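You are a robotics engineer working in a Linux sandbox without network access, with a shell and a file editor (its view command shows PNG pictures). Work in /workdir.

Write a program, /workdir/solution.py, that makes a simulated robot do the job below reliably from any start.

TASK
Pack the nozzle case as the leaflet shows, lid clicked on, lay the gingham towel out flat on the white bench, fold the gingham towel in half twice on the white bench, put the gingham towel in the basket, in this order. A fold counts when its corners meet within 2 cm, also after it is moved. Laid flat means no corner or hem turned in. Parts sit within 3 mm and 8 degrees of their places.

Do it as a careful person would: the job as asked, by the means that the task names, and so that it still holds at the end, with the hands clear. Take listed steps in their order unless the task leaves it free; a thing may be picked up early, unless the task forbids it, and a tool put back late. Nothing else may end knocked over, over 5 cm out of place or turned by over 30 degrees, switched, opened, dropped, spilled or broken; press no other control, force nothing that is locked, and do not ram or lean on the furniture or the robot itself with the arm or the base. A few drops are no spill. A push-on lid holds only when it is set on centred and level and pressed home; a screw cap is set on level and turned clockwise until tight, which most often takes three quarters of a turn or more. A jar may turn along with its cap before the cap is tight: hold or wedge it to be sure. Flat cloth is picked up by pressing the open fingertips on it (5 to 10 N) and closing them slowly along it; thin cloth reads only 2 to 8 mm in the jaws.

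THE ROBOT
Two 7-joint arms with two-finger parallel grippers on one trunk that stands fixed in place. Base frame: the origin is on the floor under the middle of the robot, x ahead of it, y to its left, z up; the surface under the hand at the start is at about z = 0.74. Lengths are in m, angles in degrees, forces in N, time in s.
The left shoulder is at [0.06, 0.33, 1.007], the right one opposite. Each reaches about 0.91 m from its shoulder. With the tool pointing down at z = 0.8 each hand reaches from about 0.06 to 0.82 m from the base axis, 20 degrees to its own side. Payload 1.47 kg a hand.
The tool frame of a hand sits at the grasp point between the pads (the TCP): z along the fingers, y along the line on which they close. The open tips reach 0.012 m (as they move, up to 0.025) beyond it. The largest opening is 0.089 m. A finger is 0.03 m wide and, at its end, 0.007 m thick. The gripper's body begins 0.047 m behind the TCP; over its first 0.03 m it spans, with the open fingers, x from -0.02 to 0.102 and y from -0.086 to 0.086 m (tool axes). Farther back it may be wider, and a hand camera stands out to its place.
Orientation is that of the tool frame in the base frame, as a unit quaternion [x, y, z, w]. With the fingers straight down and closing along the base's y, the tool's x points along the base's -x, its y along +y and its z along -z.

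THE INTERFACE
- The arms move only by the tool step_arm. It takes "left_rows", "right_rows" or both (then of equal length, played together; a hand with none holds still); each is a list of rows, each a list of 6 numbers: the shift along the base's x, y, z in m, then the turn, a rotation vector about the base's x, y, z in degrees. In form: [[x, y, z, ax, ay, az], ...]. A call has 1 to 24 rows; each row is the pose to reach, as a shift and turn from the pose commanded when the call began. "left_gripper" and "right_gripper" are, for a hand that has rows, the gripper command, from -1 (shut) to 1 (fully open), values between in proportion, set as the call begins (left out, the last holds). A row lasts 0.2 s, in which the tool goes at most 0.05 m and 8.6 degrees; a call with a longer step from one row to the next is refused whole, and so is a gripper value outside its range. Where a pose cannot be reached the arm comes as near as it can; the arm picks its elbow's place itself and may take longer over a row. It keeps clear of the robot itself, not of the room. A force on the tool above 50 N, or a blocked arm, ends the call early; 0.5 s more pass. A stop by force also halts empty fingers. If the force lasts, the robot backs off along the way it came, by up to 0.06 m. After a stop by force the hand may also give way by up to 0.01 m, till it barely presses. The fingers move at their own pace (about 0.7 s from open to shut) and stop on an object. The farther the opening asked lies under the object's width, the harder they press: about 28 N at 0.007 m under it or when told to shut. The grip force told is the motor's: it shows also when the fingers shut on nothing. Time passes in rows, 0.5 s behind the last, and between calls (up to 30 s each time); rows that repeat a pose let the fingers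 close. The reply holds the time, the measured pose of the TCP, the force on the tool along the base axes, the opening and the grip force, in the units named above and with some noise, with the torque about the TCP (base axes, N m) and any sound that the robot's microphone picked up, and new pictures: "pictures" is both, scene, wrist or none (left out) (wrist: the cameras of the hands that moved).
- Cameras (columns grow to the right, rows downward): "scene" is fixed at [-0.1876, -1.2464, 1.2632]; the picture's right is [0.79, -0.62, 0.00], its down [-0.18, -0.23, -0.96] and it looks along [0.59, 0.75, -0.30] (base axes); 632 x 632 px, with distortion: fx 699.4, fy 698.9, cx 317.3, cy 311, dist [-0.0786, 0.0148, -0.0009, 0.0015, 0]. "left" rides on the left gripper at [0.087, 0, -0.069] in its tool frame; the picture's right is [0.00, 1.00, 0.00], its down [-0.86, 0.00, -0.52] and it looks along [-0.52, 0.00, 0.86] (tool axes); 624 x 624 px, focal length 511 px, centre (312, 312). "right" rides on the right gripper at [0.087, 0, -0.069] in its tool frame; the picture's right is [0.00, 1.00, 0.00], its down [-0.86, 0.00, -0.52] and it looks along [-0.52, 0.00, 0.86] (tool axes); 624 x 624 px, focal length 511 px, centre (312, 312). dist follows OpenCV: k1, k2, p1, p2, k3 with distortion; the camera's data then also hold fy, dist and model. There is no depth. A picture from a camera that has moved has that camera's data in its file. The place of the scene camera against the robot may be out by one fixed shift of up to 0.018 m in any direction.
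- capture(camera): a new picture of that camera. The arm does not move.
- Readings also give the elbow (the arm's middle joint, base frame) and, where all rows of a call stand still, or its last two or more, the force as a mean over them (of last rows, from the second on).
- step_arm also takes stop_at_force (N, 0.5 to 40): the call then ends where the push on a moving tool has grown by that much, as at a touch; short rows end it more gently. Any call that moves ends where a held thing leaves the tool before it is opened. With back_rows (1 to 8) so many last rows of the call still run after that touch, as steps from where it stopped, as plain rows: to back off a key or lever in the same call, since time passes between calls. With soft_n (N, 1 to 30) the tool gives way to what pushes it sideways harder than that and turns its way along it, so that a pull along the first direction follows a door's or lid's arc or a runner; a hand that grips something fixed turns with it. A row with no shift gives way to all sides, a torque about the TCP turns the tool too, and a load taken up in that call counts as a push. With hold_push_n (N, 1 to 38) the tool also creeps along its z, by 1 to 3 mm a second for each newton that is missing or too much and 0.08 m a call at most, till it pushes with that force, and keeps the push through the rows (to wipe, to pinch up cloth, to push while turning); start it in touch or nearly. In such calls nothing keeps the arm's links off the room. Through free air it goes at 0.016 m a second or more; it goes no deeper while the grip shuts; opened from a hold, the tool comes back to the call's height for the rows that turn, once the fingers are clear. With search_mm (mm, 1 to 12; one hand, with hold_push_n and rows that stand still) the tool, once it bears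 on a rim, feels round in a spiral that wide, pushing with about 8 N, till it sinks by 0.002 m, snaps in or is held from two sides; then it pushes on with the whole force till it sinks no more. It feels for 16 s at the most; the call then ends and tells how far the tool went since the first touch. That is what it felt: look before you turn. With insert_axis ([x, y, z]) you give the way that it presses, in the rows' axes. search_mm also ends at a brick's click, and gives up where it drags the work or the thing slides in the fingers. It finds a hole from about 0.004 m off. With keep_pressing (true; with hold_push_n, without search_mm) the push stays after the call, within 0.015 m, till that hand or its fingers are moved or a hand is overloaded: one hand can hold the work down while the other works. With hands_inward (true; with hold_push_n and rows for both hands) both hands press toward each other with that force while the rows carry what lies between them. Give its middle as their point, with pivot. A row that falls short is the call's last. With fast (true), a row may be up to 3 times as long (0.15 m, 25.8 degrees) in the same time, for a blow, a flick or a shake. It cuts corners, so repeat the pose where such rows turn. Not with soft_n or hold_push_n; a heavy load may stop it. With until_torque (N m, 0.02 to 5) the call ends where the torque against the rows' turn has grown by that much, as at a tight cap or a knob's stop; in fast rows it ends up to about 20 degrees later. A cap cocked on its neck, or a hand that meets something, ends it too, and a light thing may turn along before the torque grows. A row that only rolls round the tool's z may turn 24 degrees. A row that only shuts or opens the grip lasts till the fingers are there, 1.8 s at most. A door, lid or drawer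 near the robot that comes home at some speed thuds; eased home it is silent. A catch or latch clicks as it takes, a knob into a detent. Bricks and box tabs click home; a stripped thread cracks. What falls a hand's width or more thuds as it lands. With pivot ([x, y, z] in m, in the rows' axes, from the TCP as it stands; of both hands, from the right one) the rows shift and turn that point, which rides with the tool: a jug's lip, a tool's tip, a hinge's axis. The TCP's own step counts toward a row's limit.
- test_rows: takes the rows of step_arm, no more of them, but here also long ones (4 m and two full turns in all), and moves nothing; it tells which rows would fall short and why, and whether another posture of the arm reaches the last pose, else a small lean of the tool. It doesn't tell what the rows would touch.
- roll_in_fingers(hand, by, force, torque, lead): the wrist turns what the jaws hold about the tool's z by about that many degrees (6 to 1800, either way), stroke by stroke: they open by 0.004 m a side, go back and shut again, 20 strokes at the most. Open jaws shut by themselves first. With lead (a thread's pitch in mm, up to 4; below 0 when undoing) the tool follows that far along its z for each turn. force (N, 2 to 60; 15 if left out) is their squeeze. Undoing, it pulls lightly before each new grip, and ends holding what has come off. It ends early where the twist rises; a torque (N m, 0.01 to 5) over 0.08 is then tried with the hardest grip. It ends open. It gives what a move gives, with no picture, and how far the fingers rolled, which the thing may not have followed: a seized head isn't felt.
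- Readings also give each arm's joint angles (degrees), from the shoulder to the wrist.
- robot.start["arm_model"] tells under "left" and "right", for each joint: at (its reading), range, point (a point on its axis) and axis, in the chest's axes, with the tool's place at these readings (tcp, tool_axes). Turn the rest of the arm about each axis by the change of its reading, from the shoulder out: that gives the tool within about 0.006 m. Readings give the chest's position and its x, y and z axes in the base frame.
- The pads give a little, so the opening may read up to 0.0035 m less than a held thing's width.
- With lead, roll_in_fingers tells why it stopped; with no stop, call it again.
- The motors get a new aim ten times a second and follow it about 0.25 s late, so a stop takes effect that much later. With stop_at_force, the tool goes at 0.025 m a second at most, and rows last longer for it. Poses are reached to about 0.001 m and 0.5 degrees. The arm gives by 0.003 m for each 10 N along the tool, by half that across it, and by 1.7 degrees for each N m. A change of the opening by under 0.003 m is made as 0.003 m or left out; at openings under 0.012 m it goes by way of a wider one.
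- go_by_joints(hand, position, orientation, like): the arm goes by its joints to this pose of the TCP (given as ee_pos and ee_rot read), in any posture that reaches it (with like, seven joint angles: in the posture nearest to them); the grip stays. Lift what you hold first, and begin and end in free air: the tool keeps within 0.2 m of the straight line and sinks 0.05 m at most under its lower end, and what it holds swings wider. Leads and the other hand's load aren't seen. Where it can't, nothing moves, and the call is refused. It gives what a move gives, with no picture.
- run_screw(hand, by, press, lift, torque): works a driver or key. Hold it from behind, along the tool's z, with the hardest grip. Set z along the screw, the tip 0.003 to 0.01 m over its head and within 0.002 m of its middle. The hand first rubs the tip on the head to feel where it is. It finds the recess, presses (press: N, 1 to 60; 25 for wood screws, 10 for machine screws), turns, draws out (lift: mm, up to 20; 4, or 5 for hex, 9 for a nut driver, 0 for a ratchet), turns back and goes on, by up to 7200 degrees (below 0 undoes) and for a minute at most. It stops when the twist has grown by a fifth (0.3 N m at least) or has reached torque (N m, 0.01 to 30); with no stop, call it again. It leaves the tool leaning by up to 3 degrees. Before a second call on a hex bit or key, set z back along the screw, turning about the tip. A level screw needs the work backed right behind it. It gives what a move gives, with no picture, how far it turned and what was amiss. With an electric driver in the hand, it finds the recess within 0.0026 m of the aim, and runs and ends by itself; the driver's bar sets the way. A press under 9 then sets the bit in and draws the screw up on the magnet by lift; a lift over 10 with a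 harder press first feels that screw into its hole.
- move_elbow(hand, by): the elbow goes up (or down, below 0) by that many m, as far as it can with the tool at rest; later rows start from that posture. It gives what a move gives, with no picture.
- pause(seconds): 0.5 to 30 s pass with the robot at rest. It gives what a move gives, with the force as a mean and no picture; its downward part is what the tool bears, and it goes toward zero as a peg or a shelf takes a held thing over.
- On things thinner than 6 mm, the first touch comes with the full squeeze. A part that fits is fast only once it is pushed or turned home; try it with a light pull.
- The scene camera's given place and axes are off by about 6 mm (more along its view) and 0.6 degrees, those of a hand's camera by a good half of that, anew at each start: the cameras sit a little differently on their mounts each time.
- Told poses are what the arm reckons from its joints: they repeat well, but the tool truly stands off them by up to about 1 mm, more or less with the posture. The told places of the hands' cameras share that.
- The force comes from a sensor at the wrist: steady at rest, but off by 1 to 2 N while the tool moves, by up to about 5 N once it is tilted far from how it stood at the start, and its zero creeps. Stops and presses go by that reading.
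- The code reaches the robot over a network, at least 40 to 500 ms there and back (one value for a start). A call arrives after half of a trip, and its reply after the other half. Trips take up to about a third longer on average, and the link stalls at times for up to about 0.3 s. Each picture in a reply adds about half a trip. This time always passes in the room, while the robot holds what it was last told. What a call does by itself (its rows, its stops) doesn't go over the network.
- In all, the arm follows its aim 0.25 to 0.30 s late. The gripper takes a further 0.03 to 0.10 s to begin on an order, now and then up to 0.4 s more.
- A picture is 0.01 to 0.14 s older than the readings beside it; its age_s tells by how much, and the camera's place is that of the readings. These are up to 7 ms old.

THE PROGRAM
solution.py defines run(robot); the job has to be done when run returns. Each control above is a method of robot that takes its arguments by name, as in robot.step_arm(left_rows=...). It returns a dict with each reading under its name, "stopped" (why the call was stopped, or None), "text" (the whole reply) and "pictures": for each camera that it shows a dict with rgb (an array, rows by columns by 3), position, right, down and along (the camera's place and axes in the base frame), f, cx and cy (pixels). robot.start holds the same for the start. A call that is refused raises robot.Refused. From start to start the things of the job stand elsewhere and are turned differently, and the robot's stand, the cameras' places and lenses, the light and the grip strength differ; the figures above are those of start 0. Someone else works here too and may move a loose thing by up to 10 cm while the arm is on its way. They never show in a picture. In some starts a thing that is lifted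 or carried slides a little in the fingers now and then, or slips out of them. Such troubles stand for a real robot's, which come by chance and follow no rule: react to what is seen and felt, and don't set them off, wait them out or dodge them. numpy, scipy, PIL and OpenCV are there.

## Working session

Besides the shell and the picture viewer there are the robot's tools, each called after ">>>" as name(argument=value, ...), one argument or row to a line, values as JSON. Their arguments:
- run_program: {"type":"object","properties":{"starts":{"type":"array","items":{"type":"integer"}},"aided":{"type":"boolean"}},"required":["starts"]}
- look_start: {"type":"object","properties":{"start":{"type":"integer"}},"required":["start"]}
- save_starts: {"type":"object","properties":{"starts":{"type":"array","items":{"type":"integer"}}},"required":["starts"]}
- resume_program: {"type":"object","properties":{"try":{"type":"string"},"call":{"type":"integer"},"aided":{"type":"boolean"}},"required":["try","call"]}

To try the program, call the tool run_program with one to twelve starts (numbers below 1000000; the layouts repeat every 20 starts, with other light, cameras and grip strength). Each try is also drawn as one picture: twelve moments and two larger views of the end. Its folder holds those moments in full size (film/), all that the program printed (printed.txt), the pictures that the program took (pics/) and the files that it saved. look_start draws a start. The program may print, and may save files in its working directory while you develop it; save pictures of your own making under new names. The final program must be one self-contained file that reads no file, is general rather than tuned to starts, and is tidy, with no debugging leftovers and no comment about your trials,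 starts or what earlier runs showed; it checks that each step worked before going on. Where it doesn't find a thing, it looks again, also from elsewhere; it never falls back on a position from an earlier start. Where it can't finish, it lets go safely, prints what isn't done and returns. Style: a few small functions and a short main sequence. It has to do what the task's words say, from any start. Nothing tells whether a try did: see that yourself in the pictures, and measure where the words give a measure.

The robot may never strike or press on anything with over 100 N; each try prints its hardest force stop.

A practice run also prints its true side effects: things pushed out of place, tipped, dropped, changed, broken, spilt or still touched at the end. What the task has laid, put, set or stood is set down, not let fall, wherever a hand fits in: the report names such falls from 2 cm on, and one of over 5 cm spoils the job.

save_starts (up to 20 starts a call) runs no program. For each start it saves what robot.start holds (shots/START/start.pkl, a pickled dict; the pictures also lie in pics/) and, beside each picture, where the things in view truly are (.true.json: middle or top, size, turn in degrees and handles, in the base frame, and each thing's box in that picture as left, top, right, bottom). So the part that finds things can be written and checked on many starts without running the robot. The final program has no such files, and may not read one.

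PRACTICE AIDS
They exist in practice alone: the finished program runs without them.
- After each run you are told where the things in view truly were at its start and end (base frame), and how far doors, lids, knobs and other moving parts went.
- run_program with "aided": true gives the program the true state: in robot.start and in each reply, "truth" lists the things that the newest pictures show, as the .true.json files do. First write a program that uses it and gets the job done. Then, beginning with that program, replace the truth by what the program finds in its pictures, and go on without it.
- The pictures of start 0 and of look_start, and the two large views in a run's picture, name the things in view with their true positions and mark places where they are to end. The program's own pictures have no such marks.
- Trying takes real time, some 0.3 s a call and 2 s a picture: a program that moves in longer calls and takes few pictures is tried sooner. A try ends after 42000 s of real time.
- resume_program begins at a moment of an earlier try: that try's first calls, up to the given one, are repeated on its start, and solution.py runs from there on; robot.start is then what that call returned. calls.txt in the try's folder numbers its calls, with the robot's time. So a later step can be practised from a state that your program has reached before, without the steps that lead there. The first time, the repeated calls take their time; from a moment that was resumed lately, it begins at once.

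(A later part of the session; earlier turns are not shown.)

```bash
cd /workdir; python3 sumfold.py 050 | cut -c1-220
```

```text
050_start1200 s2.4/2.8 
    hang1 c0-c1(7 -2 9) c3-c2(31 2 6) z255 
    laid1 c0-c1(4 -1 1) c3-c2(3 3 10) z22 
    fold1 c0-c1(4 -1 1) c3-c2(3 3 10) z11 [316 238 315 236] [2 4 3 3] 0.510 s2.4/2.8 
    hang2 (3 9 22)(-1 5 19)(-5 4 21)(3 -19 33) max28 z178 
    laid2 (3 3 1)(-2 0 5)(-2 -5 6)(1 1 14) max9 z23 
    fold2 (3 3 1)(-2 0 5)(-2 -5 6)(1 1 14) max9 z15 [155 238 157 243] [2 5 4 2] 0.258 
    fold2 (3 3 1)(-2 0 5)(-2 -5 6)(1 1 14) max9 z15 [154 240 157 242] [3 4 4 2] 0.258 s2.4/2.8 
    pinched3 (3 4 1)(-2 0 5)(-2 -4 6)(0 2 14) max9 z16 s4.8 
    pinched3 (3 4 1)(-2 0 5)(-2 -4 6)(0 2 14) max9 z16 
    hang3 (4 3 1)(-2 0 5)(-2 -4 6)(0 1 14) max9 z42 
    hang3 (2 2 6)(-1 -2 12)(-1 -2 14)(0 2 23) max5 z27 
    basket (2 2 6)(-1 -2 12)(-1 -2 13)(1 2 23) max5 z23 [151 233 156 235]
050_start1202 s2.4/2.4 
    hang1 c0-c1(0 3 9) c3-c2(30 5 9) z255 
    laid1 c0-c1(5 -2 0) c3-c2(1 7 3) z23 
    fold1 c0-c1(5 -2 0) c3-c2(1 7 3) z13 [311 236 312 238] [2 5 5 3] 0.508 s2.4/2.4 
    hang2 (2 10 24)(-4 10 23)(-1 -8 20)(2 -12 35) max22 z178 
    laid2 (7 8 7)(-11 6 1)(3 -10 7)(2 -4 17) max22 z24 
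    fold2 (7 8 7)(-11 6 1)(3 -11 7)(2 -4 17) max22 z22 [149 239 155 238] [6 5 4 4] 0.257 
    fold2 (7 8 7)(-11 6 1)(3 -11 7)(2 -4 17) max22 z22 [149 240 154 238] [6 5 4 4] 0.257 s2.4/2.4 
    pinched3 (7 8 7)(-11 6 1)(3 -11 7)(1 -3 17) max22 z22 s4.8 
    pinched3 (7 8 7)(-11 6 1)(3 -11 7)(1 -3 17) max22 z22 
    hang3 (6 9 7)(-12 4 1)(5 -10 7)(2 -2 15) max22 z41 
    hang3 (1 -1 6)(-7 0 7)(4 -4 22)(3 5 25) max12 z29 
    basket (1 0 6)(-7 0 7)(4 -4 22)(3 6 25) max12 z25 [148 234 154 227]
050_start1204 s2.5/2.5 
    hang1 c0-c1(-1 5 12) c3-c2(23 0 13) z256 
    laid1 c0-c1(1 2 1) c3-c2(1 8 9) z23 
    fold1 c0-c1(1 2 1) c3-c2(1 8 9) z13 [313 238 313 237] [2 5 5 3] 0.510 s2.5/2.5 
    hang2 (4 16 27)(2 16 25)(-3 -12 25)(-2 -18 40) max35 z181 
    laid2 (2 8 1)(3 -4 1)(-3 -9 10)(-3 6 15) max18 z22 
    fold2 (3 8 1)(3 -4 1)(-3 -9 11)(-3 6 14) max18 z18 [152 234 167 226] [13 6 7 2] 0.265 
    fold2 (3 8 1)(3 -4 1)(-3 -9 11)(-3 6 14) max18 z18 [152 239 162 226] [12 5 8 2] 0.265 s2.5/2.5 
    pinched3 (3 8 1)(3 -4 1)(-3 -9 11)(-3 6 14) max18 z18 s4.0 
    pinched3 (3 8 1)(3 -4 1)(-3 -9 11)(-3 6 14) max18 z18 
    hang3 (4 6 1)(4 -4 1)(-3 -8 12)(-4 6 17) max17 z37 
    hang3 (1 6 7)(4 -8 6)(-1 -8 21)(-3 10 21) max20 z26 
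    basket (1 6 7)(4 -8 6)(-1 -7 21)(-3 10 20) max19 z26 [145 236 165 216]
050_start1206 s2.4/2.4 
    hang1 c0-c1(-2 6 11) c3-c2(39 -1 6) z259 
    laid1 c0-c1(2 2 1) c3-c2(7 4 2) z28 
    fold1 c0-c1(2 2 1) c3-c2(7 4 2) z11 [313 239 316 237] [1 4 3 1] 0.510 s2.4/2.4 
    hang2 (2 10 27)(-4 10 25)(-4 0 24)(7 -20 43) max33 z179 
    laid2 (2 8 1)(-2 -4 1)(-2 -7 7)(2 3 11) max16 z25 
    fold2 (2 8 1)(-2 -4 1)(-2 -7 7)(3 3 11) max16 z20 [149 239 156 239] [5 5 8 2] 0.263 
    fold2 (2 8 1)(-2 -4 1)(-2 -7 7)(3 3 11) max16 z20 [149 240 156 239] [5 5 8 2] 0.262 s2.4/2.4 
    pinched3 (2 8 1)(-2 -4 1)(-3 -6 7)(3 4 11) max15 z19 s4.1 
    pinched3 (2 8 1)(-2 -4 1)(-3 -6 7)(3 4 11) max15 z19 
    hang3 (3 7 1)(-3 -4 1)(-3 -7 7)(3 3 10) max15 z38 
    hang3 (-4 2 6)(-2 -4 8)(-1 -2 15)(6 4 16) max11 z29 
    basket (-4 2 6)(-2 -4 8)(-1 -4 15)(6 5 16) max12 z20 [152 236 150 230]
050_start1207 s4.0/2.5 
    hang1 c0-c1(-1 3 12) c3-c2(16 1 9) z257 
    laid1 c0-c1(-2 4 0) c3-c2(2 3 5) z26 
    fold1 c0-c1(-2 4 0) c3-c2(2 3 5) z15 [314 239 316 236] [2 5 3 2] 0.512 s4.0/2.5 
    hang2 (2 11 20)(2 10 22)(-4 -2 22)(0 -20 33) max31 z179 
    laid2 (1 5 1)(0 -2 1)(-1 -4 8)(-1 2 13) max9 z22 
    fold2 (1 5 1)(1 -2 2)(-1 -4 8)(-1 2 13) max9 z20 [156 238 155 226] [12 5 5 2] 0.258 
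    fold2 (1 5 1)(1 -2 2)(-1 -4 8)(-1 2 13) max9 z20 [153 239 157 227] [13 4 5 2] 0.258 s4.0/2.5 
    pinched3 (2 5 1)(1 -3 1)(-1 -4 9)(-1 2 13) max9 z20 s3.6 
    pinched3 (2 5 1)(1 -3 1)(-1 -4 9)(-1 2 13) max9 z20 
    hang3 (2 4 1)(1 -3 1)(-1 -4 8)(-1 2 13) max9 z39 
    hang3 (0 1 6)(2 -2 8)(-2 -2 12)(0 2 18) max4 z30 
    basket (-1 1 6)(1 -2 8)(-1 -2 12)(1 3 18) max5 z27 [152 234 153 219]
050_start1210 s2.4/2.4 
    hang1 c0-c1(-2 5 10) c3-c2(21 2 10) z256 
    laid1 c0-c1(6 -1 0) c3-c2(2 2 5) z23 
    fold1 c0-c1(6 -1 0) c3-c2(2 2 5) z11 [316 236 315 237] [2 4 5 3] 0.512 s2.4/2.4 
    hang2 (2 11 22)(-1 9 23)(-1 -7 22)(1 -13 34) max24 z179 
    laid2 (2 7 2)(0 -2 1)(0 -5 4)(-2 -1 13) max12 z25 
    fold2 (2 7 2)(0 -2 1)(0 -4 4)(-2 0 13) max11 z18 [148 237 158 239] [5 5 4 1] 0.256 
    fold2 (2 7 2)(0 -2 1)(0 -4 4)(-2 0 13) max11 z18 [148 238 157 240] [5 4 4 2] 0.256 s2.4/2.4 
    pinched3 (3 7 2)(0 -2 1)(0 -4 4)(-2 0 13) max11 z16 s5.7 
    pinched3 (3 7 2)(0 -2 1)(0 -4 4)(-2 0 13) max11 z16 
    hang3 (2 7 2)(0 -2 1)(0 -4 4)(-2 0 11) max11 z40 
    hang3 (0 2 6)(0 -1 7)(0 -2 11)(0 1 15) max4 z29 
    basket (-2 2 6)(0 -2 7)(0 -2 10)(0 2 16) max4 z20 [149 232 155 230]
050_start1211 s2.4/2.4 
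    hang1 c0-c1(2 -1 7) c3-c2(24 0 10) z256 
    laid1 c0-c1(4 -3 0) c3-c2(2 3 1) z23 
    fold1 c0-c1(4 -3 0) c3-c2(2 3 1) z10 [312 236 312 238] [2 5 5 4] 0.508 s2.4/2.4 
    hang2 (2 11 25)(2 11 24)(-2 -2 22)(-2 -20 33) max31 z179 
    laid2 (1 7 1)(2 -2 1)(0 -5 8)(-2 -1 12) max12 z22 
    fold2 (1 7 1)(2 -2 1)(0 -5 8)(-2 -1 12) max12 z22 [151 236 154 226] [12 6 4 5] 0.253 
    fold2 (1 7 1)(2 -2 1)(0 -5 8)(-2 -1 12) max12 z22 [150 237 154 227] [13 5 4 5] 0.253 s2.4/2.4 
    pinched3 (0 7 1)(2 -2 1)(0 -5 8)(-2 -1 12) max12 z22 s5.3 
    pinched3 (0 7 1)(2 -2 1)(0 -5 8)(-2 -1 12) max12 z22 
    hang3 (2 7 1)(2 -2 1)(-1 -5 8)(-3 0 12) max12 z41 
    hang3 (-1 1 6)(3 -2 7)(-1 -2 16)(0 2 16) max5 z30 
    basket (-1 0 6)(3 -2 7)(-1 -2 16)(0 2 16) max5 z28 [150 233 152 220]
050_start1214 s5.1/2.9 
    hang1 c0-c1(-12 -3 -13) c3-c2(-22 -8 -2) z254 
    laid1 c0-c1(-1 -6 -1) c3-c2(-8 -7 -7) z23 
    fold1 c0-c1(-1 -6 -1) c3-c2(-8 -7 -7) z18 [319 233 314 237] [3 1 5 4] 0.510 s5.1/2.9 MISS fold_again missed a layer of the towel SETBACK fold_again Setback('missed a layer of the  
    fold2miss (0 -157 1)(2 -147 2)(2 151 20)(-6 154 11) max311 z20 [310 231 305 235] [4 1 6 8] 0.499 s5.1/2.9 
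    hang2 (4 -14 22)(0 -10 39)(2 22 23)(-6 4 23) max36 z178 
    laid2 (0 -8 18)(3 7 11)(5 4 1)(-7 -4 1) max15 z25 
    fold2 (0 -8 17)(2 8 11)(4 5 1)(-8 -4 1) max16 z24 [157 222 164 229] [8 12 3 7] 0.263 
    fold2 (0 -8 17)(2 8 11)(4 5 1)(-8 -4 1) max16 z24 [157 223 163 227] [8 12 3 10] 0.262 s5.1/2.9 
    pinched3 (0 -8 17)(4 8 11)(4 4 1)(-8 -4 1) max16 z26 s3.5 
    pinched3 (0 -8 17)(4 8 11)(4 4 1)(-8 -4 1) max16 z26 
    hang3 (-1 -8 17)(4 8 10)(5 4 1)(-8 -4 1) max16 z42 
    hang3 (-2 -4 21)(12 9 12)(0 0 7)(-10 -4 7) max26 z39 
    basket (-3 -4 20)(13 8 12)(0 0 7)(-10 -4 6) max26 z30 [157 222 159 219]
050_start1216 s2.3/2.3 
    hang1 c0-c1(2 -1 1) c3-c2(14 -4 8) z255 
    laid1 c0-c1(9 -4 0) c3-c2(-1 -5 11) z23 
    fold1 c0-c1(9 -4 0) c3-c2(0 -5 11) z15 [313 235 316 241] [1 6 4 3] 0.513 s2.3/2.3 
    hang2 (7 5 25)(-18 11 11)(7 8 35)(5 -23 37) max41 z179 
    laid2 (8 1 2)(-28 -1 1)(12 2 2)(7 -1 12) max40 z26 
    fold2 (8 1 2)(-28 -1 1)(12 2 2)(7 -1 13) max40 z26 [149 231 156 237] [7 13 16 3] 0.266 
    fold2 (8 1 2)(-28 -1 1)(12 2 2)(7 -1 13) max40 z26 [149 232 154 238] [6 13 17 3] 0.266 MISS take_crease missed the crease 
    fold2miss (8 0 2)(-28 -2 1)(12 2 2)(6 0 12) max40 z26 [151 230 155 233] [6 13 19 4] 0.266 MISS take_crease missed the crease 
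    fold2missmiss (8 0 2)(-28 -2 1)(12 2 2)(6 0 11) max40 z25 [152 229 155 233] [6 13 18 5] 0.265 MISS take_crease missed the crease 
    fold2missmissmiss (8 0 2)(-28 -3 1)(13 2 2)(7 0 12) max41 z25 [152 229 154 234] [5 14 19 5] 0.265 s2.3/2.3 
    pinched3 (10 0 3)(-24 -3 1)(11 3 5)(4 1 13) max36 z59 s4.0 
    pinched3 (10 0 3)(-24 -3 1)(11 3 5)(4 1 13) max36 z59 
    hang3 (10 -4 4)(-23 3 1)(10 0 6)(3 1 15) max34 z76 
    hang3 (10 -4 10)(-18 -5 32)(6 4 13)(2 6 23) max29 z69 SETBACK stow Setback('the towel does not come alon 
    fold2missmissmiss (10 -4 9)(-18 -5 32)(6 4 13)(2 6 22) max29 z32 [0 202 45 210] [0 15 9 0] 0.038 SETBACK stow Setback('the towel does not lie folde
050_start1217 s2.3/2.3 
    hang1 c0-c1(12 -2 6) c3-c2(18 -2 10) z256 
    laid1 c0-c1(7 -3 0) c3-c2(1 0 6) z22 
    fold1 c0-c1(7 -3 0) c3-c2(1 0 6) z11 [313 237 316 237] [1 5 4 3] 0.511 s2.3/2.3 MISS fold_again missed a layer of the towel SETBACK fold_again Setback('missed a layer of the  
    fold2miss (1 145 1)(-3 146 1)(2 -143 3)(-1 -147 6) max293 z15 [311 234 293 236] [3 8 7 4] 0.495 s2.3/2.3 
    hang2 (6 7 25)(-2 3 21)(-4 1 21)(0 -10 34) max18 z179 
    laid2 (5 8 2)(-1 -2 4)(-2 -5 6)(-2 -1 12) max15 z24 
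    fold2 (5 8 2)(-1 -2 4)(-2 -5 6)(-2 -1 12) max15 z16 [154 237 156 242] [3 4 6 2] 0.258 
    fold2 (5 8 2)(-1 -2 4)(-2 -5 6)(-2 -1 12) max15 z16 [154 238 157 241] [3 5 6 1] 0.258 s2.3/2.3 
    pinched3 (6 8 2)(0 -2 4)(-2 -4 6)(-2 0 12) max14 z17 s4.8 
    pinched3 (6 8 2)(0 -2 4)(-2 -4 6)(-2 0 12) max14 z17 
    hang3 (6 7 2)(-1 -2 4)(-3 -5 6)(-3 0 11) max15 z42 
    hang3 (4 2 7)(0 -1 10)(-2 -2 12)(0 2 15) max7 z27 
    basket (3 2 7)(-1 -1 10)(-2 -3 12)(-1 2 15) max7 z22 [150 233 158 231]
050_start1218 s2.4/2.4 
    hang1 c0-c1(-1 2 8) c3-c2(21 4 7) z256 
    laid1 c0-c1(5 2 2) c3-c2(5 5 4) z26 
    fold1 c0-c1(5 2 2) c3-c2(5 5 4) z11 [315 238 317 240] [2 5 3 2] 0.513 s2.4/2.4 
    hang2 (2 11 21)(-2 9 22)(-2 -3 21)(2 -17 36) max28 z178 
    laid2 (1 4 1)(-1 -2 1)(0 -4 11)(1 2 13) max8 z21 
    fold2 (1 4 1)(-1 -1 1)(0 -5 11)(1 2 13) max9 z22 [150 237 156 236] [4 6 5 3] 0.257 
    fold2 (1 4 1)(-1 -1 1)(0 -5 11)(1 2 13) max9 z22 [150 238 154 236] [5 6 6 3] 0.257 s2.4/2.4 
    pinched3 (1 4 1)(-1 -1 1)(0 -5 11)(0 2 13) max9 z23 s4.3 
    pinched3 (1 4 1)(-1 -1 1)(0 -5 11)(0 2 13) max9 z23 
    hang3 (2 4 1)(-2 -1 1)(0 -5 11)(0 2 13) max9 z40 
    hang3 (-3 0 6)(-1 -2 8)(1 -2 19)(4 6 20) max9 z31 
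    basket (-4 0 6)(-2 -2 8)(0 -2 19)(4 6 20) max10 z20 [151 230 153 230]
```

```bash
cd /workdir && grep -n "STEP close_lid" -A60 runs/050_start1213/log.txt | cut -c1-230 | head -70
```

```text
204:STEP close_lid 167.2
205-    168.3 r[0.4092, -0.3909, 0.9773]y180 F[-0.4, 0.1, 0.3] o88.8 e[-0.07, -0.28, 1.27]   
206-LOOK 027_right_look_around t= 169.1 real=223 mountq 0.82
207-  > find_box ( nozzle case) = [ 0.4587 -0.3907 -4.3837]
208-    170.4 r[0.4594, -0.3939, 0.9659]y180 F[0.1, 0.3, 0.0] o88.8 e[-0.04, -0.3, 1.29]   
209-LOOK 028_right_look_around t= 171.3 real=225 mountq 0.82
210-  > find_box ( lid) = [ 0.5394 -0.3934 -4.0242]
211-    175.2 r[0.5402, -0.3932, 0.879]y86 F[-0.3, -0.1, 0.1] o88.8 e[0.15, -0.38, 1.29] w0.089  
212-LOOK 029_right_close_lid t= 176.1 real=230 mountq 0.82
213-    177.3 r[0.5391, -0.3963, 0.824]y87 F[-0.3, -0.3, 0.1] o75.9 e[0.17, -0.4, 1.27] w0.076  
214-    179.4 r[0.5388, -0.3973, 0.7908]y87 F[-0.3, -0.2, -0.2] o75.9 e[0.19, -0.41, 1.26]  {'stop_at_force': 5} 
215-    181.3 r[0.5383, -0.3974, 0.791]y87 F[0.1, -0.1, 0.0] o53.5 e[0.19, -0.41, 1.26] w0.000  
216-    182.3 r[0.5391, -0.3964, 0.8593]y87 F[0.0, -0.2, -0.9] o53.5 e[0.16, -0.39, 1.28]   
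217-  > pick_lid ( [ 0.5393 -0.3918 -3.5343] 0.7440) = True
218-    183.4 r[0.4563, -0.4261, 0.8601]y85 F[-0.1, 0.0, -0.1] o53.5 e[0.1, -0.33, 1.3]   
219-LOOK 030_right_align_lid t= 184.2 real=242 mountq 0.82
220-     TRUE nozzle case lid [0.456, -0.418, 0.839] -94.0 tilt 1 [0.813, 0.865]
221-  > align_lid ( [ 0.4587 -0.3907 -4.3837]) = ([ 0.4574 -0.3942  0.86   85.7463  0.      0.    ] [ 0.4579 -0.3869 -4.2537])
222-    185.8 r[0.4581, -0.3945, 0.815]y86 F[-0.2, 0.2, -0.2] o55.1 e[0.12, -0.35, 1.3]   
223-    188.2 r[0.4578, -0.3947, 0.7979]y86 F[-0.2, -0.2, 1.0] o56.1 e[0.13, -0.37, 1.29]  {'stop_at_force': 4} STOP stopped in row 9 (right hand): the force on the tool changed by as much as was asked; the commanded pose now l
224-    189.6 r[0.4585, -0.395, 0.7972]y86 F[-2.7, -0.2, 11.9] o56.1 e[0.14, -0.37, 1.29]  {'hold_push_n': 12} 
225-    190.6 r[0.4583, -0.3949, 0.7975]y86 F[0.0, -0.7, 2.9] o56.1 e[0.14, -0.37, 1.29]  {'hold_push_n': 3} 
226-    191.6 r[0.4573, -0.3943, 0.7965]y86 F[-0.1, -0.2, 0.1] o70.9 e[0.14, -0.37, 1.29] w0.071  
227-    192.7 r[0.4565, -0.3944, 0.8566]y86 F[0.1, -0.3, -0.1] o70.9 e[0.1, -0.32, 1.3]   
228-    193.5 r[0.4586, -0.3867, 0.8505]y86 F[0.2, -0.5, 0.1] o71.3 e[0.1, -0.33, 1.3]   
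229-    194.9 r[0.458, -0.3868, 0.8396]y86 F[-0.3, -0.2, 0.1] o0.0 e[0.11, -0.33, 1.3] w0.000  
230-    196.5 r[0.4582, -0.3874, 0.8268]y86 F[-0.2, -0.1, 1.0] o0.0 e[0.12, -0.34, 1.3]  {'stop_at_force': 4} STOP stopped in row 5 (right hand): the force on the tool changed by as much as was asked; the commanded pose now l
231-    197.6 r[0.4589, -0.3878, 0.8253]y86 F[-0.9, 0.1, 1.3] o0.0 e[0.12, -0.34, 1.3]  {'hold_push_n': 36} STOP stopped in row 3 (right hand): the force on the tool passed its limit at 50 N (the readings are from after the heard:
232-  ! press_lid ( [ 0.4579 -0.3869 -4.2537]) RAISED Setback('stopped in row 3 (right hand): the force on the tool passed its limit at 50 N (the readings are from after the stop); the commanded pose is now the measured one')
233-SETBACK close_lid Setback('stopped in row 3 (right hand): the force on the tool passed its limit at 50 N (the readings are from after the stop); the commanded pose is n
234-STEP stand_down 197.6
235-    198.6 r[0.4595, -0.3882, 0.8262]y86 F[0.9, -1.3, 2.2] o7.9 e[0.12, -0.34, 1.3] w0.008  
236-    199.6 r[0.459, -0.3875, 0.8857]y86 F[-0.2, -0.3, 0.0] o7.9 e[0.08, -0.31, 1.3]   
237:STEP close_lid 199.6
238-    203.1 r[0.4085, -0.3914, 0.9757]y180 F[-0.2, 0.2, -0.1] o7.9 e[-0.07, -0.28, 1.27]   
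239-LOOK 031_right_look_around t= 203.9 real=275 mountq 0.82
240-     TRUE nozzle case [0.46, -0.388, 0.76] -94.0 tilt 0 [0.744, 0.777]
241-     TRUE large piping nozzle [0.476, -0.333, 0.776] -93.0 tilt 0 [0.756, 0.796]
242-     TRUE large piping nozzle [0.468, -0.445, 0.776] -93.0 tilt 0 [0.756, 0.796]
243-     TRUE small piping nozzle [0.447, -0.37, 0.771] -93.0 tilt 0 [0.756, 0.787]
244-     TRUE small piping nozzle [0.444, -0.407, 0.771] -93.0 tilt 0 [0.756, 0.787]
245-     TRUE nozzle case lid [0.46, -0.388, 0.776] -94.0 tilt 0 [0.75, 0.801]
246-  > find_box ( nozzle case) = None
247-    205.2 r[0.3711, -0.2901, 0.9867]y180 F[-0.5, -0.1, -0.1] o7.9 e[-0.1, -0.27, 1.25]   
248-LOOK 032_right_look_around t= 206.1 real=278 mountq 0.82
249-  > find_box ( nozzle case) = None
250-    208.6 r[0.3433, -0.4905, 0.9798]y180 F[0.1, 0.1, 0.0] o7.9 e[-0.08, -0.27, 1.26]   
251-LOOK 033_right_look_around t= 210.2 real=282 mountq 0.82
252-  > find_box ( nozzle case) = None
253-    211.5 r[0.4392, -0.4911, 0.9661]y180 F[-0.2, 0.2, -0.2] o7.9 e[-0.03, -0.32, 1.29]   
254-LOOK 034_right_look_around t= 212.4 real=285 mountq 0.82
255-  > find_box ( nozzle case) = None
256-    214.1 r[0.4516, -0.2911, 0.9682]y180 F[0.2, -0.1, 0.0] o7.9 e[-0.06, -0.28, 1.28]   
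257-LOOK 035_right_look_around t= 214.9 real=289 mountq 0.82
258-  > find_box ( nozzle case) = None
259-SETBACK close_lid Setback('cannot see the nozzle case')
260-STEP stand_down 214.9
261-    216.0 r[0.4517, -0.2915, 0.9683]y180 F[-0.5, 0.0, -0.1] o15.8 e[-0.06, -0.28, 1.28] w0.016  
262-    217.1 r[0.4515, -0.2913, 1.0289]y180 F[0.1, -0.2, -0.1] o15.8 e[-0.08, -0.28, 1.27]   
263:STEP close_lid 217.1
264-    219.1 r[0.409, -0.3909, 0.9759]y180 F[0.0, 0.2, -0.1] o15.8 e[-0.07, -0.28, 1.27]   
265-LOOK 036_right_look_around t= 219.9 real=294 mountq 0.82
266-  > find_box ( nozzle case) = None
267-    221.2 r[0.3716, -0.2907, 0.9871]y180 F[-0.4, -0.3, -0.2] o15.8 e[-0.09, -0.28, 1.26]   
268-LOOK 037_right_look_around t= 222.8 real=297 mountq 0.82
269-  > find_box ( nozzle case) = None
270-    225.3 r[0.3427, -0.4902, 0.9792]y180 F[0.0, 0.1, 0.0] o15.8 e[-0.08, -0.27, 1.26]   
271-LOOK 038_right_look_around t= 226.9 real=302 mountq 0.82
272-  > find_box ( nozzle case) = None
273-    228.2 r[0.4395, -0.4906, 0.9665]y180 F[0.1, 0.0, 0.2] o15.8 e[-0.03, -0.32, 1.29]   
```

```bash
cd /workdir && grep -n "TRUE.*nozzle\|STEP\|STATE\|STOP.*limit" runs/050_start1210/log.txt | cut -c1-150 | tail -52; grep -h "hold_push_n': 36" runs/050_*/log.txt | cut -c1-200
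```

```text
91:     TRUE nozzle case [0.558, -0.277, 0.76] -93.0 tilt 0 [0.744, 0.777]
92:     TRUE large piping nozzle [0.573, -0.222, 0.776] -92.0 tilt 0 [0.756, 0.796]
93:     TRUE large piping nozzle [0.569, -0.296, 0.776] -91.0 tilt 0 [0.756, 0.796]
94:     TRUE large piping nozzle [0.571, -0.259, 0.776] -92.0 tilt 0 [0.756, 0.796]
106:     TRUE large piping nozzle [0.567, -0.334, 0.835] -93.0 tilt 0 [0.815, 0.855]
116:     TRUE large piping nozzle [0.568, -0.333, 0.776] -93.0 tilt 0 [0.756, 0.796]
117:     TRUE small piping nozzle [0.406, -0.293, 0.759] -92.0 tilt 0 [0.744, 0.775]
129:     TRUE small piping nozzle [0.547, -0.22, 0.834] -92.0 tilt 0 [0.819, 0.85]
139:     TRUE small piping nozzle [0.547, -0.22, 0.771] -92.0 tilt 0 [0.756, 0.787]
151:     TRUE small piping nozzle [0.546, -0.258, 0.833] -92.0 tilt 0 [0.817, 0.849]
161:     TRUE small piping nozzle [0.546, -0.259, 0.771] -92.0 tilt 0 [0.756, 0.787]
173:     TRUE small piping nozzle [0.543, -0.295, 0.834] -92.0 tilt 0 [0.819, 0.85]
183:     TRUE small piping nozzle [0.543, -0.295, 0.771] -92.0 tilt 0 [0.756, 0.787]
195:     TRUE small piping nozzle [0.543, -0.333, 0.833] -93.0 tilt 0 [0.818, 0.849]
205:     TRUE small piping nozzle [0.543, -0.332, 0.771] -93.0 tilt 0 [0.756, 0.787]
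208:STEP close_lid 178.9
224:     TRUE nozzle case lid [0.558, -0.306, 0.837] -93.0 tilt 0 [0.811, 0.863]
241:     TRUE nozzle case [0.563, -0.276, 0.76] -93.0 tilt 0 [0.744, 0.777]
242:     TRUE large piping nozzle [0.578, -0.221, 0.776] -93.0 tilt 0 [0.756, 0.796]
243:     TRUE large piping nozzle [0.574, -0.295, 0.776] -92.0 tilt 0 [0.756, 0.796]
244:     TRUE large piping nozzle [0.576, -0.257, 0.776] -94.0 tilt 0 [0.756, 0.796]
245:     TRUE large piping nozzle [0.573, -0.332, 0.776] -94.0 tilt 0 [0.756, 0.796]
246:     TRUE small piping nozzle [0.551, -0.219, 0.771] -68.0 tilt 0 [0.756, 0.787]
247:     TRUE small piping nozzle [0.566, -0.279, 0.761] -32.0 tilt 101 [0.747, 0.776]
248:     TRUE small piping nozzle [0.565, -0.315, 0.761] -40.0 tilt 101 [0.747, 0.776]
249:     TRUE small piping nozzle [0.558, -0.259, 0.776] -104.0 tilt 37 [0.758, 0.794]
250:     TRUE nozzle case lid [0.563, -0.276, 0.776] -93.0 tilt 0 [0.75, 0.801]
252:STEP flatten 225.9
256:STATE start [280, 158, 315, 32] [14, 11, 7, 14] 0.211
282:STATE spreadf1 [453, 211, 425, 314] [2, 25, 28, 4] 0.852
295:     TRUE nozzle case [0.557, -0.286, 0.76] -88.0 tilt 0 [0.744, 0.777]
296:     TRUE large piping nozzle [0.568, -0.229, 0.776] -89.0 tilt 0 [0.756, 0.796]
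297:     TRUE large piping nozzle [0.57, -0.304, 0.776] -87.0 tilt 0 [0.756, 0.796]
298:     TRUE large piping nozzle [0.569, -0.266, 0.776] -89.0 tilt 0 [0.756, 0.796]
299:     TRUE large piping nozzle [0.571, -0.341, 0.776] -90.0 tilt 0 [0.756, 0.796]
300:     TRUE small piping nozzle [0.542, -0.23, 0.771] -64.0 tilt 0 [0.756, 0.787]
301:     TRUE small piping nozzle [0.561, -0.289, 0.761] -28.0 tilt 101 [0.747, 0.776]
302:     TRUE small piping nozzle [0.563, -0.324, 0.761] -36.0 tilt 101 [0.747, 0.776]
303:     TRUE small piping nozzle [0.551, -0.269, 0.776] -100.0 tilt 37 [0.758, 0.794]
304:     TRUE nozzle case lid [0.557, -0.286, 0.776] -88.0 tilt 0 [0.75, 0.801]
307:STATE tease1 [451, 208, 424, 313] [2, 25, 28, 4] 0.846
318:STATE wiped [452, 206, 425, 313] [2, 24, 28, 3] 0.846
344:STATE spreadn1 [476, 288, 475, 300] [1, 3, 4, 2] 0.939
361:STATE wiped [466, 303, 476, 318] [2, 9, 4, 1] 0.999
376:STATE flat [473, 306, 472, 310] [3, 4, 3, 6] 0.997
377:STEP fold_once 421.1
405:STATE fold1 [316, 236, 315, 237] [2, 4, 5, 3] 0.512
406:STEP fold_again 467.2
437:STATE fold2 [148, 237, 158, 239] [5, 5, 4, 1] 0.256
438:STEP stow 510.8
446:STATE fold2 [148, 238, 157, 240] [5, 4, 4, 2] 0.256
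472:STATE basket [149, 232, 155, 230]
    196.6 r[0.5096, -0.3297, 0.8246]y104 F[-9.6, 0.2, 35.3] o0.0 e[0.16, -0.34, 1.29]  {'hold_push_n': 36}  heard: snap
    203.3 r[0.5685, -0.3525, 0.8246]y95 F[-8.2, 0.4, 36.8] o0.0 e[0.2, -0.34, 1.27]  {'hold_push_n': 36}  heard: snap
    193.8 r[0.5138, -0.4325, 0.8242]y93 F[-7.3, 1.6, 35.4] o0.0 e[0.16, -0.37, 1.28]  {'hold_push_n': 36}  heard: snap
    212.4 r[0.5161, -0.2027, 0.8247]y87 F[-8.3, -2.9, 35.3] o0.0 e[0.17, -0.29, 1.28]  {'hold_push_n': 36}  heard: snap
    236.9 r[0.5093, -0.2299, 0.8242]y89 F[-7.4, -2.2, 34.6] o0.0 e[0.15, -0.27, 1.28]  {'hold_push_n': 36}  heard: snap
    212.9 r[0.5654, -0.276, 0.8249]y88 F[-6.7, -1.0, 34.9] o0.0 e[0.19, -0.26, 1.26]  {'hold_push_n': 36}  heard: snap
    245.1 r[0.5138, -0.2773, 0.825]y90 F[-8.8, -2.1, 34.8] o0.0 e[0.16, -0.32, 1.29]  {'hold_push_n': 36}  heard: snap
    197.6 r[0.4589, -0.3878, 0.8253]y86 F[-0.9, 0.1, 1.3] o0.0 e[0.12, -0.34, 1.3]  {'hold_push_n': 36} STOP stopped in row 3 (right hand): the force on the tool passed its limit at 50 N (the readings
    236.2 r[0.6628, -0.278, 0.8243]y90 F[-8.2, -0.1, 35.7] o0.0 e[0.26, -0.22, 1.2]  {'hold_push_n': 36}  heard: snap
    206.0 r[0.6173, -0.3719, 0.8246]y90 F[-6.9, 0.9, 35.2] o0.0 e[0.23, -0.34, 1.25]  {'hold_push_n': 36}  heard: snap
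    225.8 r[0.5633, -0.2684, 0.8245]y91 F[-7.1, -0.3, 35.0] o0.0 e[0.19, -0.24, 1.26]  {'hold_push_n': 36}  heard: snap
    199.7 r[0.4591, -0.2365, 0.8248]y91 F[-8.1, -2.0, 36.1] o0.0 e[0.12, -0.32, 1.3]  {'hold_push_n': 36} 
```

```bash
cd /workdir && sed -n 205,296p runs/050_start1210/log.txt | grep -v "TRUE.*piping" | cut -c1-250; ls runs/050_start1210 | head -80 | tr '\n' ' '
```

```text
  > find_box ( nozzle case) = [ 0.5599 -0.2774 -2.5325]
  > empty_pegs ( [ 0.5599 -0.2774 -2.5325]) = ()
STEP close_lid 178.9
    180.1 r[0.4607, -0.2775, 0.9656]y180 F[0.6, -0.2, 0.3] o88.8 e[-0.03, -0.42, 1.28]   
LOOK 027_right_look_around t= 181.0 real=233 mountq 0.83
  > find_box ( nozzle case) = [ 0.5598 -0.2773 -2.5432]
    182.7 r[0.5609, -0.279, 0.9656]y180 F[0.3, 0.0, 0.4] o88.8 e[0.07, -0.37, 1.3]   
LOOK 028_right_look_around t= 183.5 real=236 mountq 0.83
  > find_box ( lid) = [ 0.6417 -0.2815 -2.094 ]
    187.4 r[0.6418, -0.2813, 0.8799]y88 F[0.2, 0.0, 0.1] o88.8 e[0.23, -0.25, 1.24] w0.089  
LOOK 029_right_close_lid t= 188.3 real=241 mountq 0.84
    189.7 r[0.6425, -0.287, 0.825]y88 F[0.7, 0.1, 0.6] o75.9 e[0.25, -0.25, 1.22] w0.076  
    191.9 r[0.6409, -0.2871, 0.7892]y88 F[0.5, 0.0, 0.3] o75.9 e[0.26, -0.25, 1.21]  {'stop_at_force': 5} 
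    193.7 r[0.6412, -0.2874, 0.7899]y88 F[0.8, -0.4, 2.3] o53.2 e[0.26, -0.24, 1.21] w0.000  
    194.9 r[0.6421, -0.2871, 0.8594]y88 F[0.4, 0.0, -0.1] o53.2 e[0.24, -0.26, 1.23]   
  > pick_lid ( [ 0.6421 -0.2821 -2.3046] 0.7440) = True
    196.2 r[0.5577, -0.3112, 0.8595]y88 F[0.5, 0.1, -0.1] o53.2 e[0.18, -0.28, 1.28]   
LOOK 030_right_align_lid t= 197.1 real=254 mountq 0.84
     TRUE nozzle case lid [0.558, -0.306, 0.837] -93.0 tilt 0 [0.811, 0.863]
  > align_lid ( [ 0.5598 -0.2773 -2.5432]) = ([ 0.5592 -0.2822  0.86   87.6974  0.      0.    ] [ 0.5595 -0.276  -2.3026])
    198.7 r[0.5591, -0.2839, 0.8154]y87 F[0.5, 0.0, -0.2] o55.1 e[0.2, -0.26, 1.26]   
    201.0 r[0.5598, -0.2822, 0.7994]y88 F[0.4, -0.1, 0.6] o55.9 e[0.2, -0.25, 1.26]  {'stop_at_force': 4} STOP stopped in row 8 (right hand): the force on the tool changed by as much as was asked; the commanded pose now l
    202.6 r[0.5604, -0.2822, 0.7987]y87 F[-2.5, -1.0, 11.3] o55.9 e[0.2, -0.25, 1.26]  {'hold_push_n': 12} 
    203.7 r[0.5603, -0.2821, 0.799]y87 F[0.0, -0.9, 4.1] o55.9 e[0.2, -0.25, 1.26]  {'hold_push_n': 3} 
    205.2 r[0.5602, -0.2821, 0.7991]y87 F[0.6, 0.0, 0.0] o70.7 e[0.2, -0.26, 1.26] w0.071  
    206.2 r[0.559, -0.2818, 0.8573]y88 F[0.5, 0.3, -0.3] o70.7 e[0.18, -0.27, 1.27]   
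    207.1 r[0.56, -0.276, 0.85]y88 F[0.6, 0.1, 0.2] o70.7 e[0.18, -0.27, 1.27]   
    208.5 r[0.5588, -0.2764, 0.84]y88 F[0.8, 0.0, 0.1] o0.0 e[0.18, -0.26, 1.27] w0.000  
    210.2 r[0.56, -0.276, 0.8269]y88 F[0.5, -0.1, 0.7] o0.0 e[0.19, -0.26, 1.26]  {'stop_at_force': 4} STOP stopped in row 5 (right hand): the force on the tool changed by as much as was asked; the commanded pose now l
    212.9 r[0.5654, -0.276, 0.8249]y88 F[-6.7, -1.0, 34.9] o0.0 e[0.19, -0.26, 1.26]  {'hold_push_n': 36}  heard: snap
    214.6 r[0.5624, -0.2755, 0.8256]y88 F[2.8, -0.1, 5.8] o0.0 e[0.19, -0.26, 1.26]  {'hold_push_n': 6} 
    215.4 r[0.5567, -0.2768, 0.8653]y88 F[0.4, 0.0, 0.4] o0.0 e[0.17, -0.27, 1.28]   
  > press_lid ( [ 0.5595 -0.276  -2.3026]) = True
    222.2 l[0.3703, 0.0496, 1.1961]y180 F[-0.9, 1.2, -1.1] o88.8 e[-0.06, 0.33, 1.28] r[0.4192, -0.4098, 0.9197]y180 F[0.8, 0.1, 0.0] o88.8 e[0.02, -0.4, 1.29] w0.089  
LOOK 031_left_overview t= 225.9 real=302 mountq 0.87
     TRUE nozzle case [0.563, -0.276, 0.76] -93.0 tilt 0 [0.744, 0.777]
     TRUE nozzle case lid [0.563, -0.276, 0.776] -93.0 tilt 0 [0.75, 0.801]
  > free_bench () = (0.2971 0.0720 0.2425)
STEP flatten 225.9
    227.1 l[0.3687, 0.0723, 1.1955]y180 F[-1.0, 1.1, -0.6] o88.8 e[-0.05, 0.36, 1.28] r[0.417, -0.3876, 0.9204]y180 F[0.7, 0.0, 0.2] o88.8 e[0.02, -0.32, 1.3] w0.089  
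LOOK 032_left_overview t= 229.1 real=306 mountq 0.87
    232.2 l[0.4969, 0.2215, 0.9507]y180 F[0.4, 0.1, 0.1] o88.8 e[0.1, 0.32, 1.3]   
STATE start [280, 158, 315, 32] [14, 11, 7, 14] 0.211
    235.2 l[0.4669, 0.2356, 0.8493]y180 F[0.6, -0.1, 0.1] o40.5 e[0.11, 0.32, 1.3] r[0.4321, -0.0221, 0.8494]y180 F[0.5, 0.1, 0.2] o40.0 e[0.16, -0.28, 1.28] w0.040  
  > corner_shift ( [0.4682 0.2484] 135) = [-0.0053  0.0009]
  > corner_shift ( [ 0.4282 -0.0286] -135) = [-0.      0.0012]
    237.9 l[0.4616, 0.2359, 0.8174]y180 F[0.8, 0.1, 0.4] o40.5 e[0.13, 0.31, 1.3] r[0.431, -0.0197, 0.8167]y180 F[0.7, 0.0, 0.2] o40.0 e[0.18, -0.27, 1.27]   
    240.5 l[0.4628, 0.2362, 0.7686]y180 F[0.6, 0.1, -0.4] o40.5 e[0.16, 0.29, 1.28] r[0.4306, -0.0199, 0.7693]y180 F[0.6, -0.1, 0.2] o40.0 e[0.21, -0.26, 1.26]  {'stop_at_force': 4} 
  > touch_down ( {l:[  0.4619   0.2362   0.745  180.       0.       0.    ] r:[  0.4312  -0.0195   0.745  180.       0.       0.    ]}) = True
    241.8 l[0.462, 0.2363, 0.7639]y180 F[-2.1, 0.6, 7.5] o40.5 e[0.17, 0.29, 1.28] r[0.4315, -0.0187, 0.7663]y180 F[-0.4, -0.3, 5.4] o40.5 e[0.21, -0.26, 1.26]  {'hold_push_n': 6} 
    243.6 l[0.4629, 0.2361, 0.7648]y180 F[0.4, -0.3, 4.8] o28.1 e[0.17, 0.29, 1.28] r[0.4323, -0.0173, 0.7674]y180 F[0.8, 1.3, 6.3] o25.9 e[0.21, -0.26, 1.26] w0.028 {'hold_push_n': 6} 
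    249.3 l[0.4629, 0.2371, 0.7649]y180 F[0.3, 1.1, 7.0] o15.7 e[0.17, 0.29, 1.28] r[0.4319, -0.0177, 0.7676]y180 F[0.3, 0.0, 5.5] o15.9 e[0.21, -0.26, 1.26] w0.016 {'hold_push_n': 6} 
    250.9 l[0.4621, 0.2361, 0.7645]y180 F[-0.7, 0.6, 6.7] o1.6 e[0.17, 0.29, 1.28] r[0.432, -0.018, 0.767]y180 F[0.9, 0.7, 5.0] o1.6 e[0.21, -0.26, 1.26] w0.000 {'hold_push_n': 6} 
    253.6 l[0.5107, 0.1912, 1.0967]y180 F[0.0, 0.2, 0.0] o1.6 e[0.05, 0.34, 1.3] r[0.5099, -0.0485, 1.0956]y180 F[0.5, 0.0, 0.1] o1.6 e[0.1, -0.3, 1.3]   
    254.8 l[0.5108, 0.1912, 1.0967]y180 F[-0.1, 0.2, -0.5] o1.6 e[0.05, 0.34, 1.3] r[0.51, -0.0485, 1.095]y180 F[0.5, -0.2, 0.1] o1.6 e[0.1, -0.3, 1.3]   
    258.7 l[0.5105, 0.2599, 1.0978]y180 F[-0.1, -1.5, -0.3] o1.6 e[0.03, 0.36, 1.3] r[0.5102, -0.1173, 1.0975]y180 F[0.4, 1.7, 0.4] o1.6 e[0.07, -0.31, 1.3]  {'stop_at_force': 3} STOP stopped in row 9 (left hand): the force on the tool changed by as 
    260.0 l[0.5107, 0.26, 1.0976]y180 F[-0.2, -1.7, -0.6] o1.6 e[0.03, 0.36, 1.3] r[0.5102, -0.1174, 1.0974]y180 F[0.4, 1.6, 0.3] o1.6 e[0.07, -0.31, 1.3]   
    260.9 l[0.5107, 0.2577, 1.099]y180 F[0.0, 0.1, -0.9] o1.6 e[0.03, 0.35, 1.3] r[0.5108, -0.1134, 1.0989]y180 F[0.6, -0.2, 0.2] o1.6 e[0.07, -0.31, 1.3]   
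    262.2 l[0.5107, 0.2573, 1.0991]y180 F[0.0, 0.3, -0.8] o1.6 e[0.03, 0.35, 1.3] r[0.5107, -0.1131, 1.0988]y180 F[0.5, -0.2, 0.2] o1.6 e[0.07, -0.31, 1.3]   
GAP 369
    264.6 l[0.2697, 0.2431, 1.0787]y180 F[1.3, -0.3, 0.2] o1.6 e[-0.07, 0.4, 1.26] r[0.2625, -0.122, 1.0786]y180 F[0.5, -0.2, 0.2] o1.6 e[-0.12, -0.37, 1.24]   
    268.1 l[0.6167, 0.2457, 0.7711]y180 F[-0.1, 0.4, -0.5] o1.6 e[0.24, 0.28, 1.24] r[0.6158, -0.1225, 0.7711]y180 F[0.5, -0.4, 0.8] o1.6 e[0.26, -0.29, 1.22]   
    269.4 l[0.6163, 0.2459, 0.7707]y180 F[0.0, 0.5, -0.3] o27.5 e[0.24, 0.28, 1.24] r[0.6155, -0.1229, 0.7707]y180 F[0.4, -0.6, 0.7] o28.4 e[0.26, -0.29, 1.22] w0.028  
    270.8 l[0.6099, 0.2471, 0.8552]y180 F[0.9, 0.4, 0.0] o27.5 e[0.22, 0.29, 1.25] r[0.6092, -0.1216, 0.8551]y180 F[0.8, -0.4, 0.2] o28.4 e[0.25, -0.31, 1.23]   
    274.3 l[0.3679, 0.0725, 1.1956]y180 F[-0.7, 1.0, -0.9] o88.3 e[-0.04, 0.37, 1.28] r[0.4171, -0.3879, 0.9196]y180 F[0.4, -0.3, 0.3] o88.8 e[0.02, -0.31, 1.3] w0.089  
LOOK 033_left_overview t= 275.9 real=516 mountq 0.87
     TRUE towel [[0.362, 0.277, 0.741], [0.42, -0.175, 0.742], [0.624, -0.172, 0.741], [0.671, 0.259, 0.756]] top 0.764 open 0.85
    278.5 l[0.4973, 0.2226, 0.9493]y180 F[0.2, -0.3, 0.3] o88.3 e[0.1, 0.32, 1.3]   
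STATE spreadf1 [453, 211, 425, 314] [2, 25, 28, 4] 0.852
    281.1 r[0.4373, -0.1465, 0.8492]y143 F[0.5, -0.3, 0.5] o44.3 e[0.11, -0.31, 1.3] w0.044  
  > corner_shift ( [ 0.4196 -0.1738] -127.6395 0.7420) = [-0.0005  0.0007]
    283.8 r[0.4373, -0.1429, 0.8168]y142 F[0.5, -0.3, 0.5] o44.3 e[0.14, -0.31, 1.29]   
    286.5 r[0.4362, -0.1438, 0.7703]y142 F[0.4, 0.0, 0.9] o44.3 e[0.18, -0.32, 1.28]  {'stop_at_force': 4} 
  > touch_down ( {r:[  0.4367  -0.1437   0.745  142.3605   0.       0.    ]}) = True
    287.7 r[0.4368, -0.1442, 0.7667]y142 F[0.2, -0.1, 0.3] o44.3 e[0.19, -0.32, 1.28]  {'hold_push_n': 6} 
    289.2 r[0.4374, -0.1439, 0.7627]y142 F[-0.3, -1.0, 6.8] o59.7 e[0.19, -0.32, 1.27] w0.059 {'hold_push_n': 6} 
    290.7 r[0.4372, -0.1431, 0.7579]y142 F[-0.3, 0.3, 5.4] o74.5 e[0.19, -0.32, 1.27] w0.074 {'hold_push_n': 6} 
    292.1 r[0.4374, -0.1431, 0.7528]y142 F[0.7, -0.2, 4.2] o89.1 e[0.2, -0.32, 1.27] w0.089 {'hold_push_n': 6} 
    294.1 r[0.4361, -0.1457, 0.8472]y142 F[0.3, -0.4, 0.2] o88.3 e[0.12, -0.31, 1.3]   
    297.0 l[0.3687, 0.0725, 1.1964]y180 F[-0.9, 0.9, -0.9] o88.3 e[-0.04, 0.37, 1.28] r[0.4176, -0.387, 0.9201]y180 F[0.3, -0.3, 0.2] o88.3 e[0.03, -0.3, 1.3] w0.089  
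LOOK 034_left_overview t= 297.9 real=555 mountq 0.87
     TRUE nozzle case [0.557, -0.286, 0.76] -88.0 tilt 0 [0.744, 0.777]
001_right_look_around.pkl 001_right_look_around.png 002_right_look_around.pkl 002_right_look_around.png 003_right_pick_nozzle.pkl 003_right_pick_nozzle.png 004_right_seat_nozzle.pkl 004_right_seat_nozzle.png 005_right_look_around.pkl 005_right_look_around.png 006_right_pick_nozzle.pkl 006_right_pick_nozzle.png 007_right_seat_nozzle.pkl 007_right_seat_nozzle.png 008_right_look_around.pkl 008_right_look_around.png 009_right_pick_nozzle.pkl 009_right_pick_nozzle.png 010_right_seat_nozzle.pkl 010_right_seat_nozzle.png 011_right_look_around.pkl 011_right_look_around.png 012_right_pick_nozzle.pkl 012_right_pick_nozzle.png 013_right_seat_nozzle.pkl 013_right_seat_nozzle.png 014_right_look_around.pkl 014_right_look_around.png 015_right_pick_nozzle.pkl 015_right_pick_nozzle.png 016_right_seat_nozzle.pkl 016_right_seat_nozzle.png 017_right_look_around.pkl 017_right_look_around.png 018_right_pick_nozzle.pkl 018_right_pick_nozzle.png 019_right_seat_nozzle.pkl 019_right_seat_nozzle.png 020_right_look_around.pkl 020_right_look_around.png 021_right_pick_nozzle.pkl 021_right_pick_nozzle.png 022_right_seat_nozzle.pkl 022_right_seat_nozzle.png 023_right_look_around.pkl 023_right_look_around.png 024_right_pick_nozzle.pkl 024_right_pick_nozzle.png 025_right_seat_nozzle.pkl 025_right_seat_nozzle.png 026_right_look_around.pkl 026_right_look_around.png 027_right_look_around.pkl 027_right_look_around.png 028_right_look_around.pkl 028_right_look_around.png 029_right_close_lid.pkl 029_right_close_lid.png 030_right_align_lid.pkl 030_right_align_lid.png 031_left_overview.pkl 031_left_overview.png 032_left_overview.pkl 032_left_overview.png 033_left_overview.pkl 033_left_overview.png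 034_left_overview.pkl 034_left_overview.png 035_left_overview.pkl 035_left_overview.png 036_left_overview.pkl 036_left_overview.png 037_left_overview.pkl 037_left_overview.png 038_left_overview.pkl 038_left_overview.png 039_scene_pinched1.pkl 039_scene_pinched1.png 040_scene_hang1.pkl 040_scene_hang1.png 
```

```bash
cd /workdir && cat t_zoom.py mont.py | head -60; ls runs/050_start1216 | grep png | tail -32 | tr '\n' ' '; for s in 1200 1202 1204 1206 1207 1210 1211 1214 1216 1217 1218; do echo $s $(grep -A40 "STEP fold_again" runs/050_start$s/log.txt | grep "w0.000\|weave" | sed 's/.*weave_shift.*=/W/; s/.* o\([0-9.]*\) e.* o\([0-9.]*\) e.*/o\1,\2/' | tr '\n' ' '); done
```

```text
import sys,glob,pickle,cv2,numpy as np
from mont import mont
# out cols files... : crop scene pictures around the towel
def crop(f,size=400):
    p=pickle.load(open(f[:-4]+'.pkl','rb')); im=cv2.imread(f)
    t=[t for t in p['truth'] or [] if t['name']=='gingham towel']
    P=np.array(t[0]['own_corners']+[p['last'][h+'_ee_pos'] for h in ('left','right') if p['last'][h+'_opening']<0.02])
    q=(P-p['position'])@np.array([p['right'],p['down'],p['along']]).T; q=p['f']*q[:,:2]/q[:,2:]+[p['cx'],p['cy']]
    c=(q.max(0)+q.min(0))/2; h=(q.max(0)-q.min(0)).max()/2+22; s=size/(2*h)
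    im=cv2.warpAffine(im,np.array([[s,0,size/2-s*c[0]],[0,s,size/2-s*c[1]]]),(size,size),flags=cv2.INTER_CUBIC)
    im=np.clip(im*(215/np.percentile(im,95)),0,255).astype(np.uint8)
    cv2.putText(im,f.split('/')[1][-3:]+' '+f.split('_')[-1][:-4],(4,size-8),0,0.6,(255,0,0),2); return im
if __name__=='__main__': mont([crop(f) for f in sys.argv[3:]],sys.argv[1],int(sys.argv[2]))
import sys, cv2, numpy as np
def mont(files, out, cols=3, size=None):
    ims=[cv2.imread(f) if isinstance(f,str) else f for f in files]
    h=size or max(i.shape[0] for i in ims)
    ims=[cv2.resize(i,(int(round(i.shape[1]*h/i.shape[0])),h),interpolation=cv2.INTER_AREA) for i in ims]
    w=max(i.shape[1] for i in ims)
    ims=[np.pad(i,((0,0),(0,w-i.shape[1]),(0,0))) for i in ims]
    while len(ims)%cols: ims.append(np.zeros_like(ims[0]))
    cv2.imwrite(out,np.vstack([np.hstack(ims[i:i+cols]) for i in range(0,len(ims),cols)]))
if __name__=='__main__':
    mont(sys.argv[4:],sys.argv[1],int(sys.argv[2]),int(sys.argv[3]) or None)
029_right_close_lid.png 030_right_align_lid.png 031_left_overview.png 032_left_overview.png 033_left_overview.png 034_left_overview.png 035_left_overview.png 036_left_overview.png 037_left_overview.png 038_left_overview.png 039_scene_pinched1.png 040_scene_hang1.png 041_scene_laid1.png 042_left_overview.png 043_scene_pinched2.png 044_scene_hang2.png 045_scene_laid2.png 046_left_overview.png 047_left_look_around.png 048_left_overview.png 049_left_look_around.png 050_left_overview.png 051_left_look_around.png 052_left_overview.png 053_left_look_around.png 054_left_overview.png 055_scene_pinched3.png 056_scene_hang3.png 057_scene_hang3.png 058_left_look_around.png 059_left_overview.png film.png 1200 W [0. 0.003] W [0. 0.003] o4.8,4.0
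1202 W [0. 0.002] W [0. 0.003] o4.5,2.4
1204 W [-0.001 0.001] W [0. 0.] o4.0,2.5
1206 W [0.001 0.001] W [0.002 0.002] o3.1,3.6
1207 W [-0.002 -0.001] W [-0.002 -0.001] o5.1,2.5
1210 W [0. 0.] W [-0.001 0.001] o4.3,2.7
1211 W [0.001 0.001] W [0.001 0. ] o4.3,2.9
1214 W [ 0.002 -0.001] W [0.003 0. ] o2.4,2.4 W [0. 0.] W [0.003 0. ] o6.4,3.2
1216 W [ 0.001 -0.002] W [ 0. -0.002] o4.0,3.2
1217 W [0.001 0.001] W [0.001 0.001] o4.4,3.6 W [-0.003 0.001] W [0.002 0.001] o4.4,4.4
1218 W [0. 0.002] W [0.001 0.002] o3.2,3.5
```

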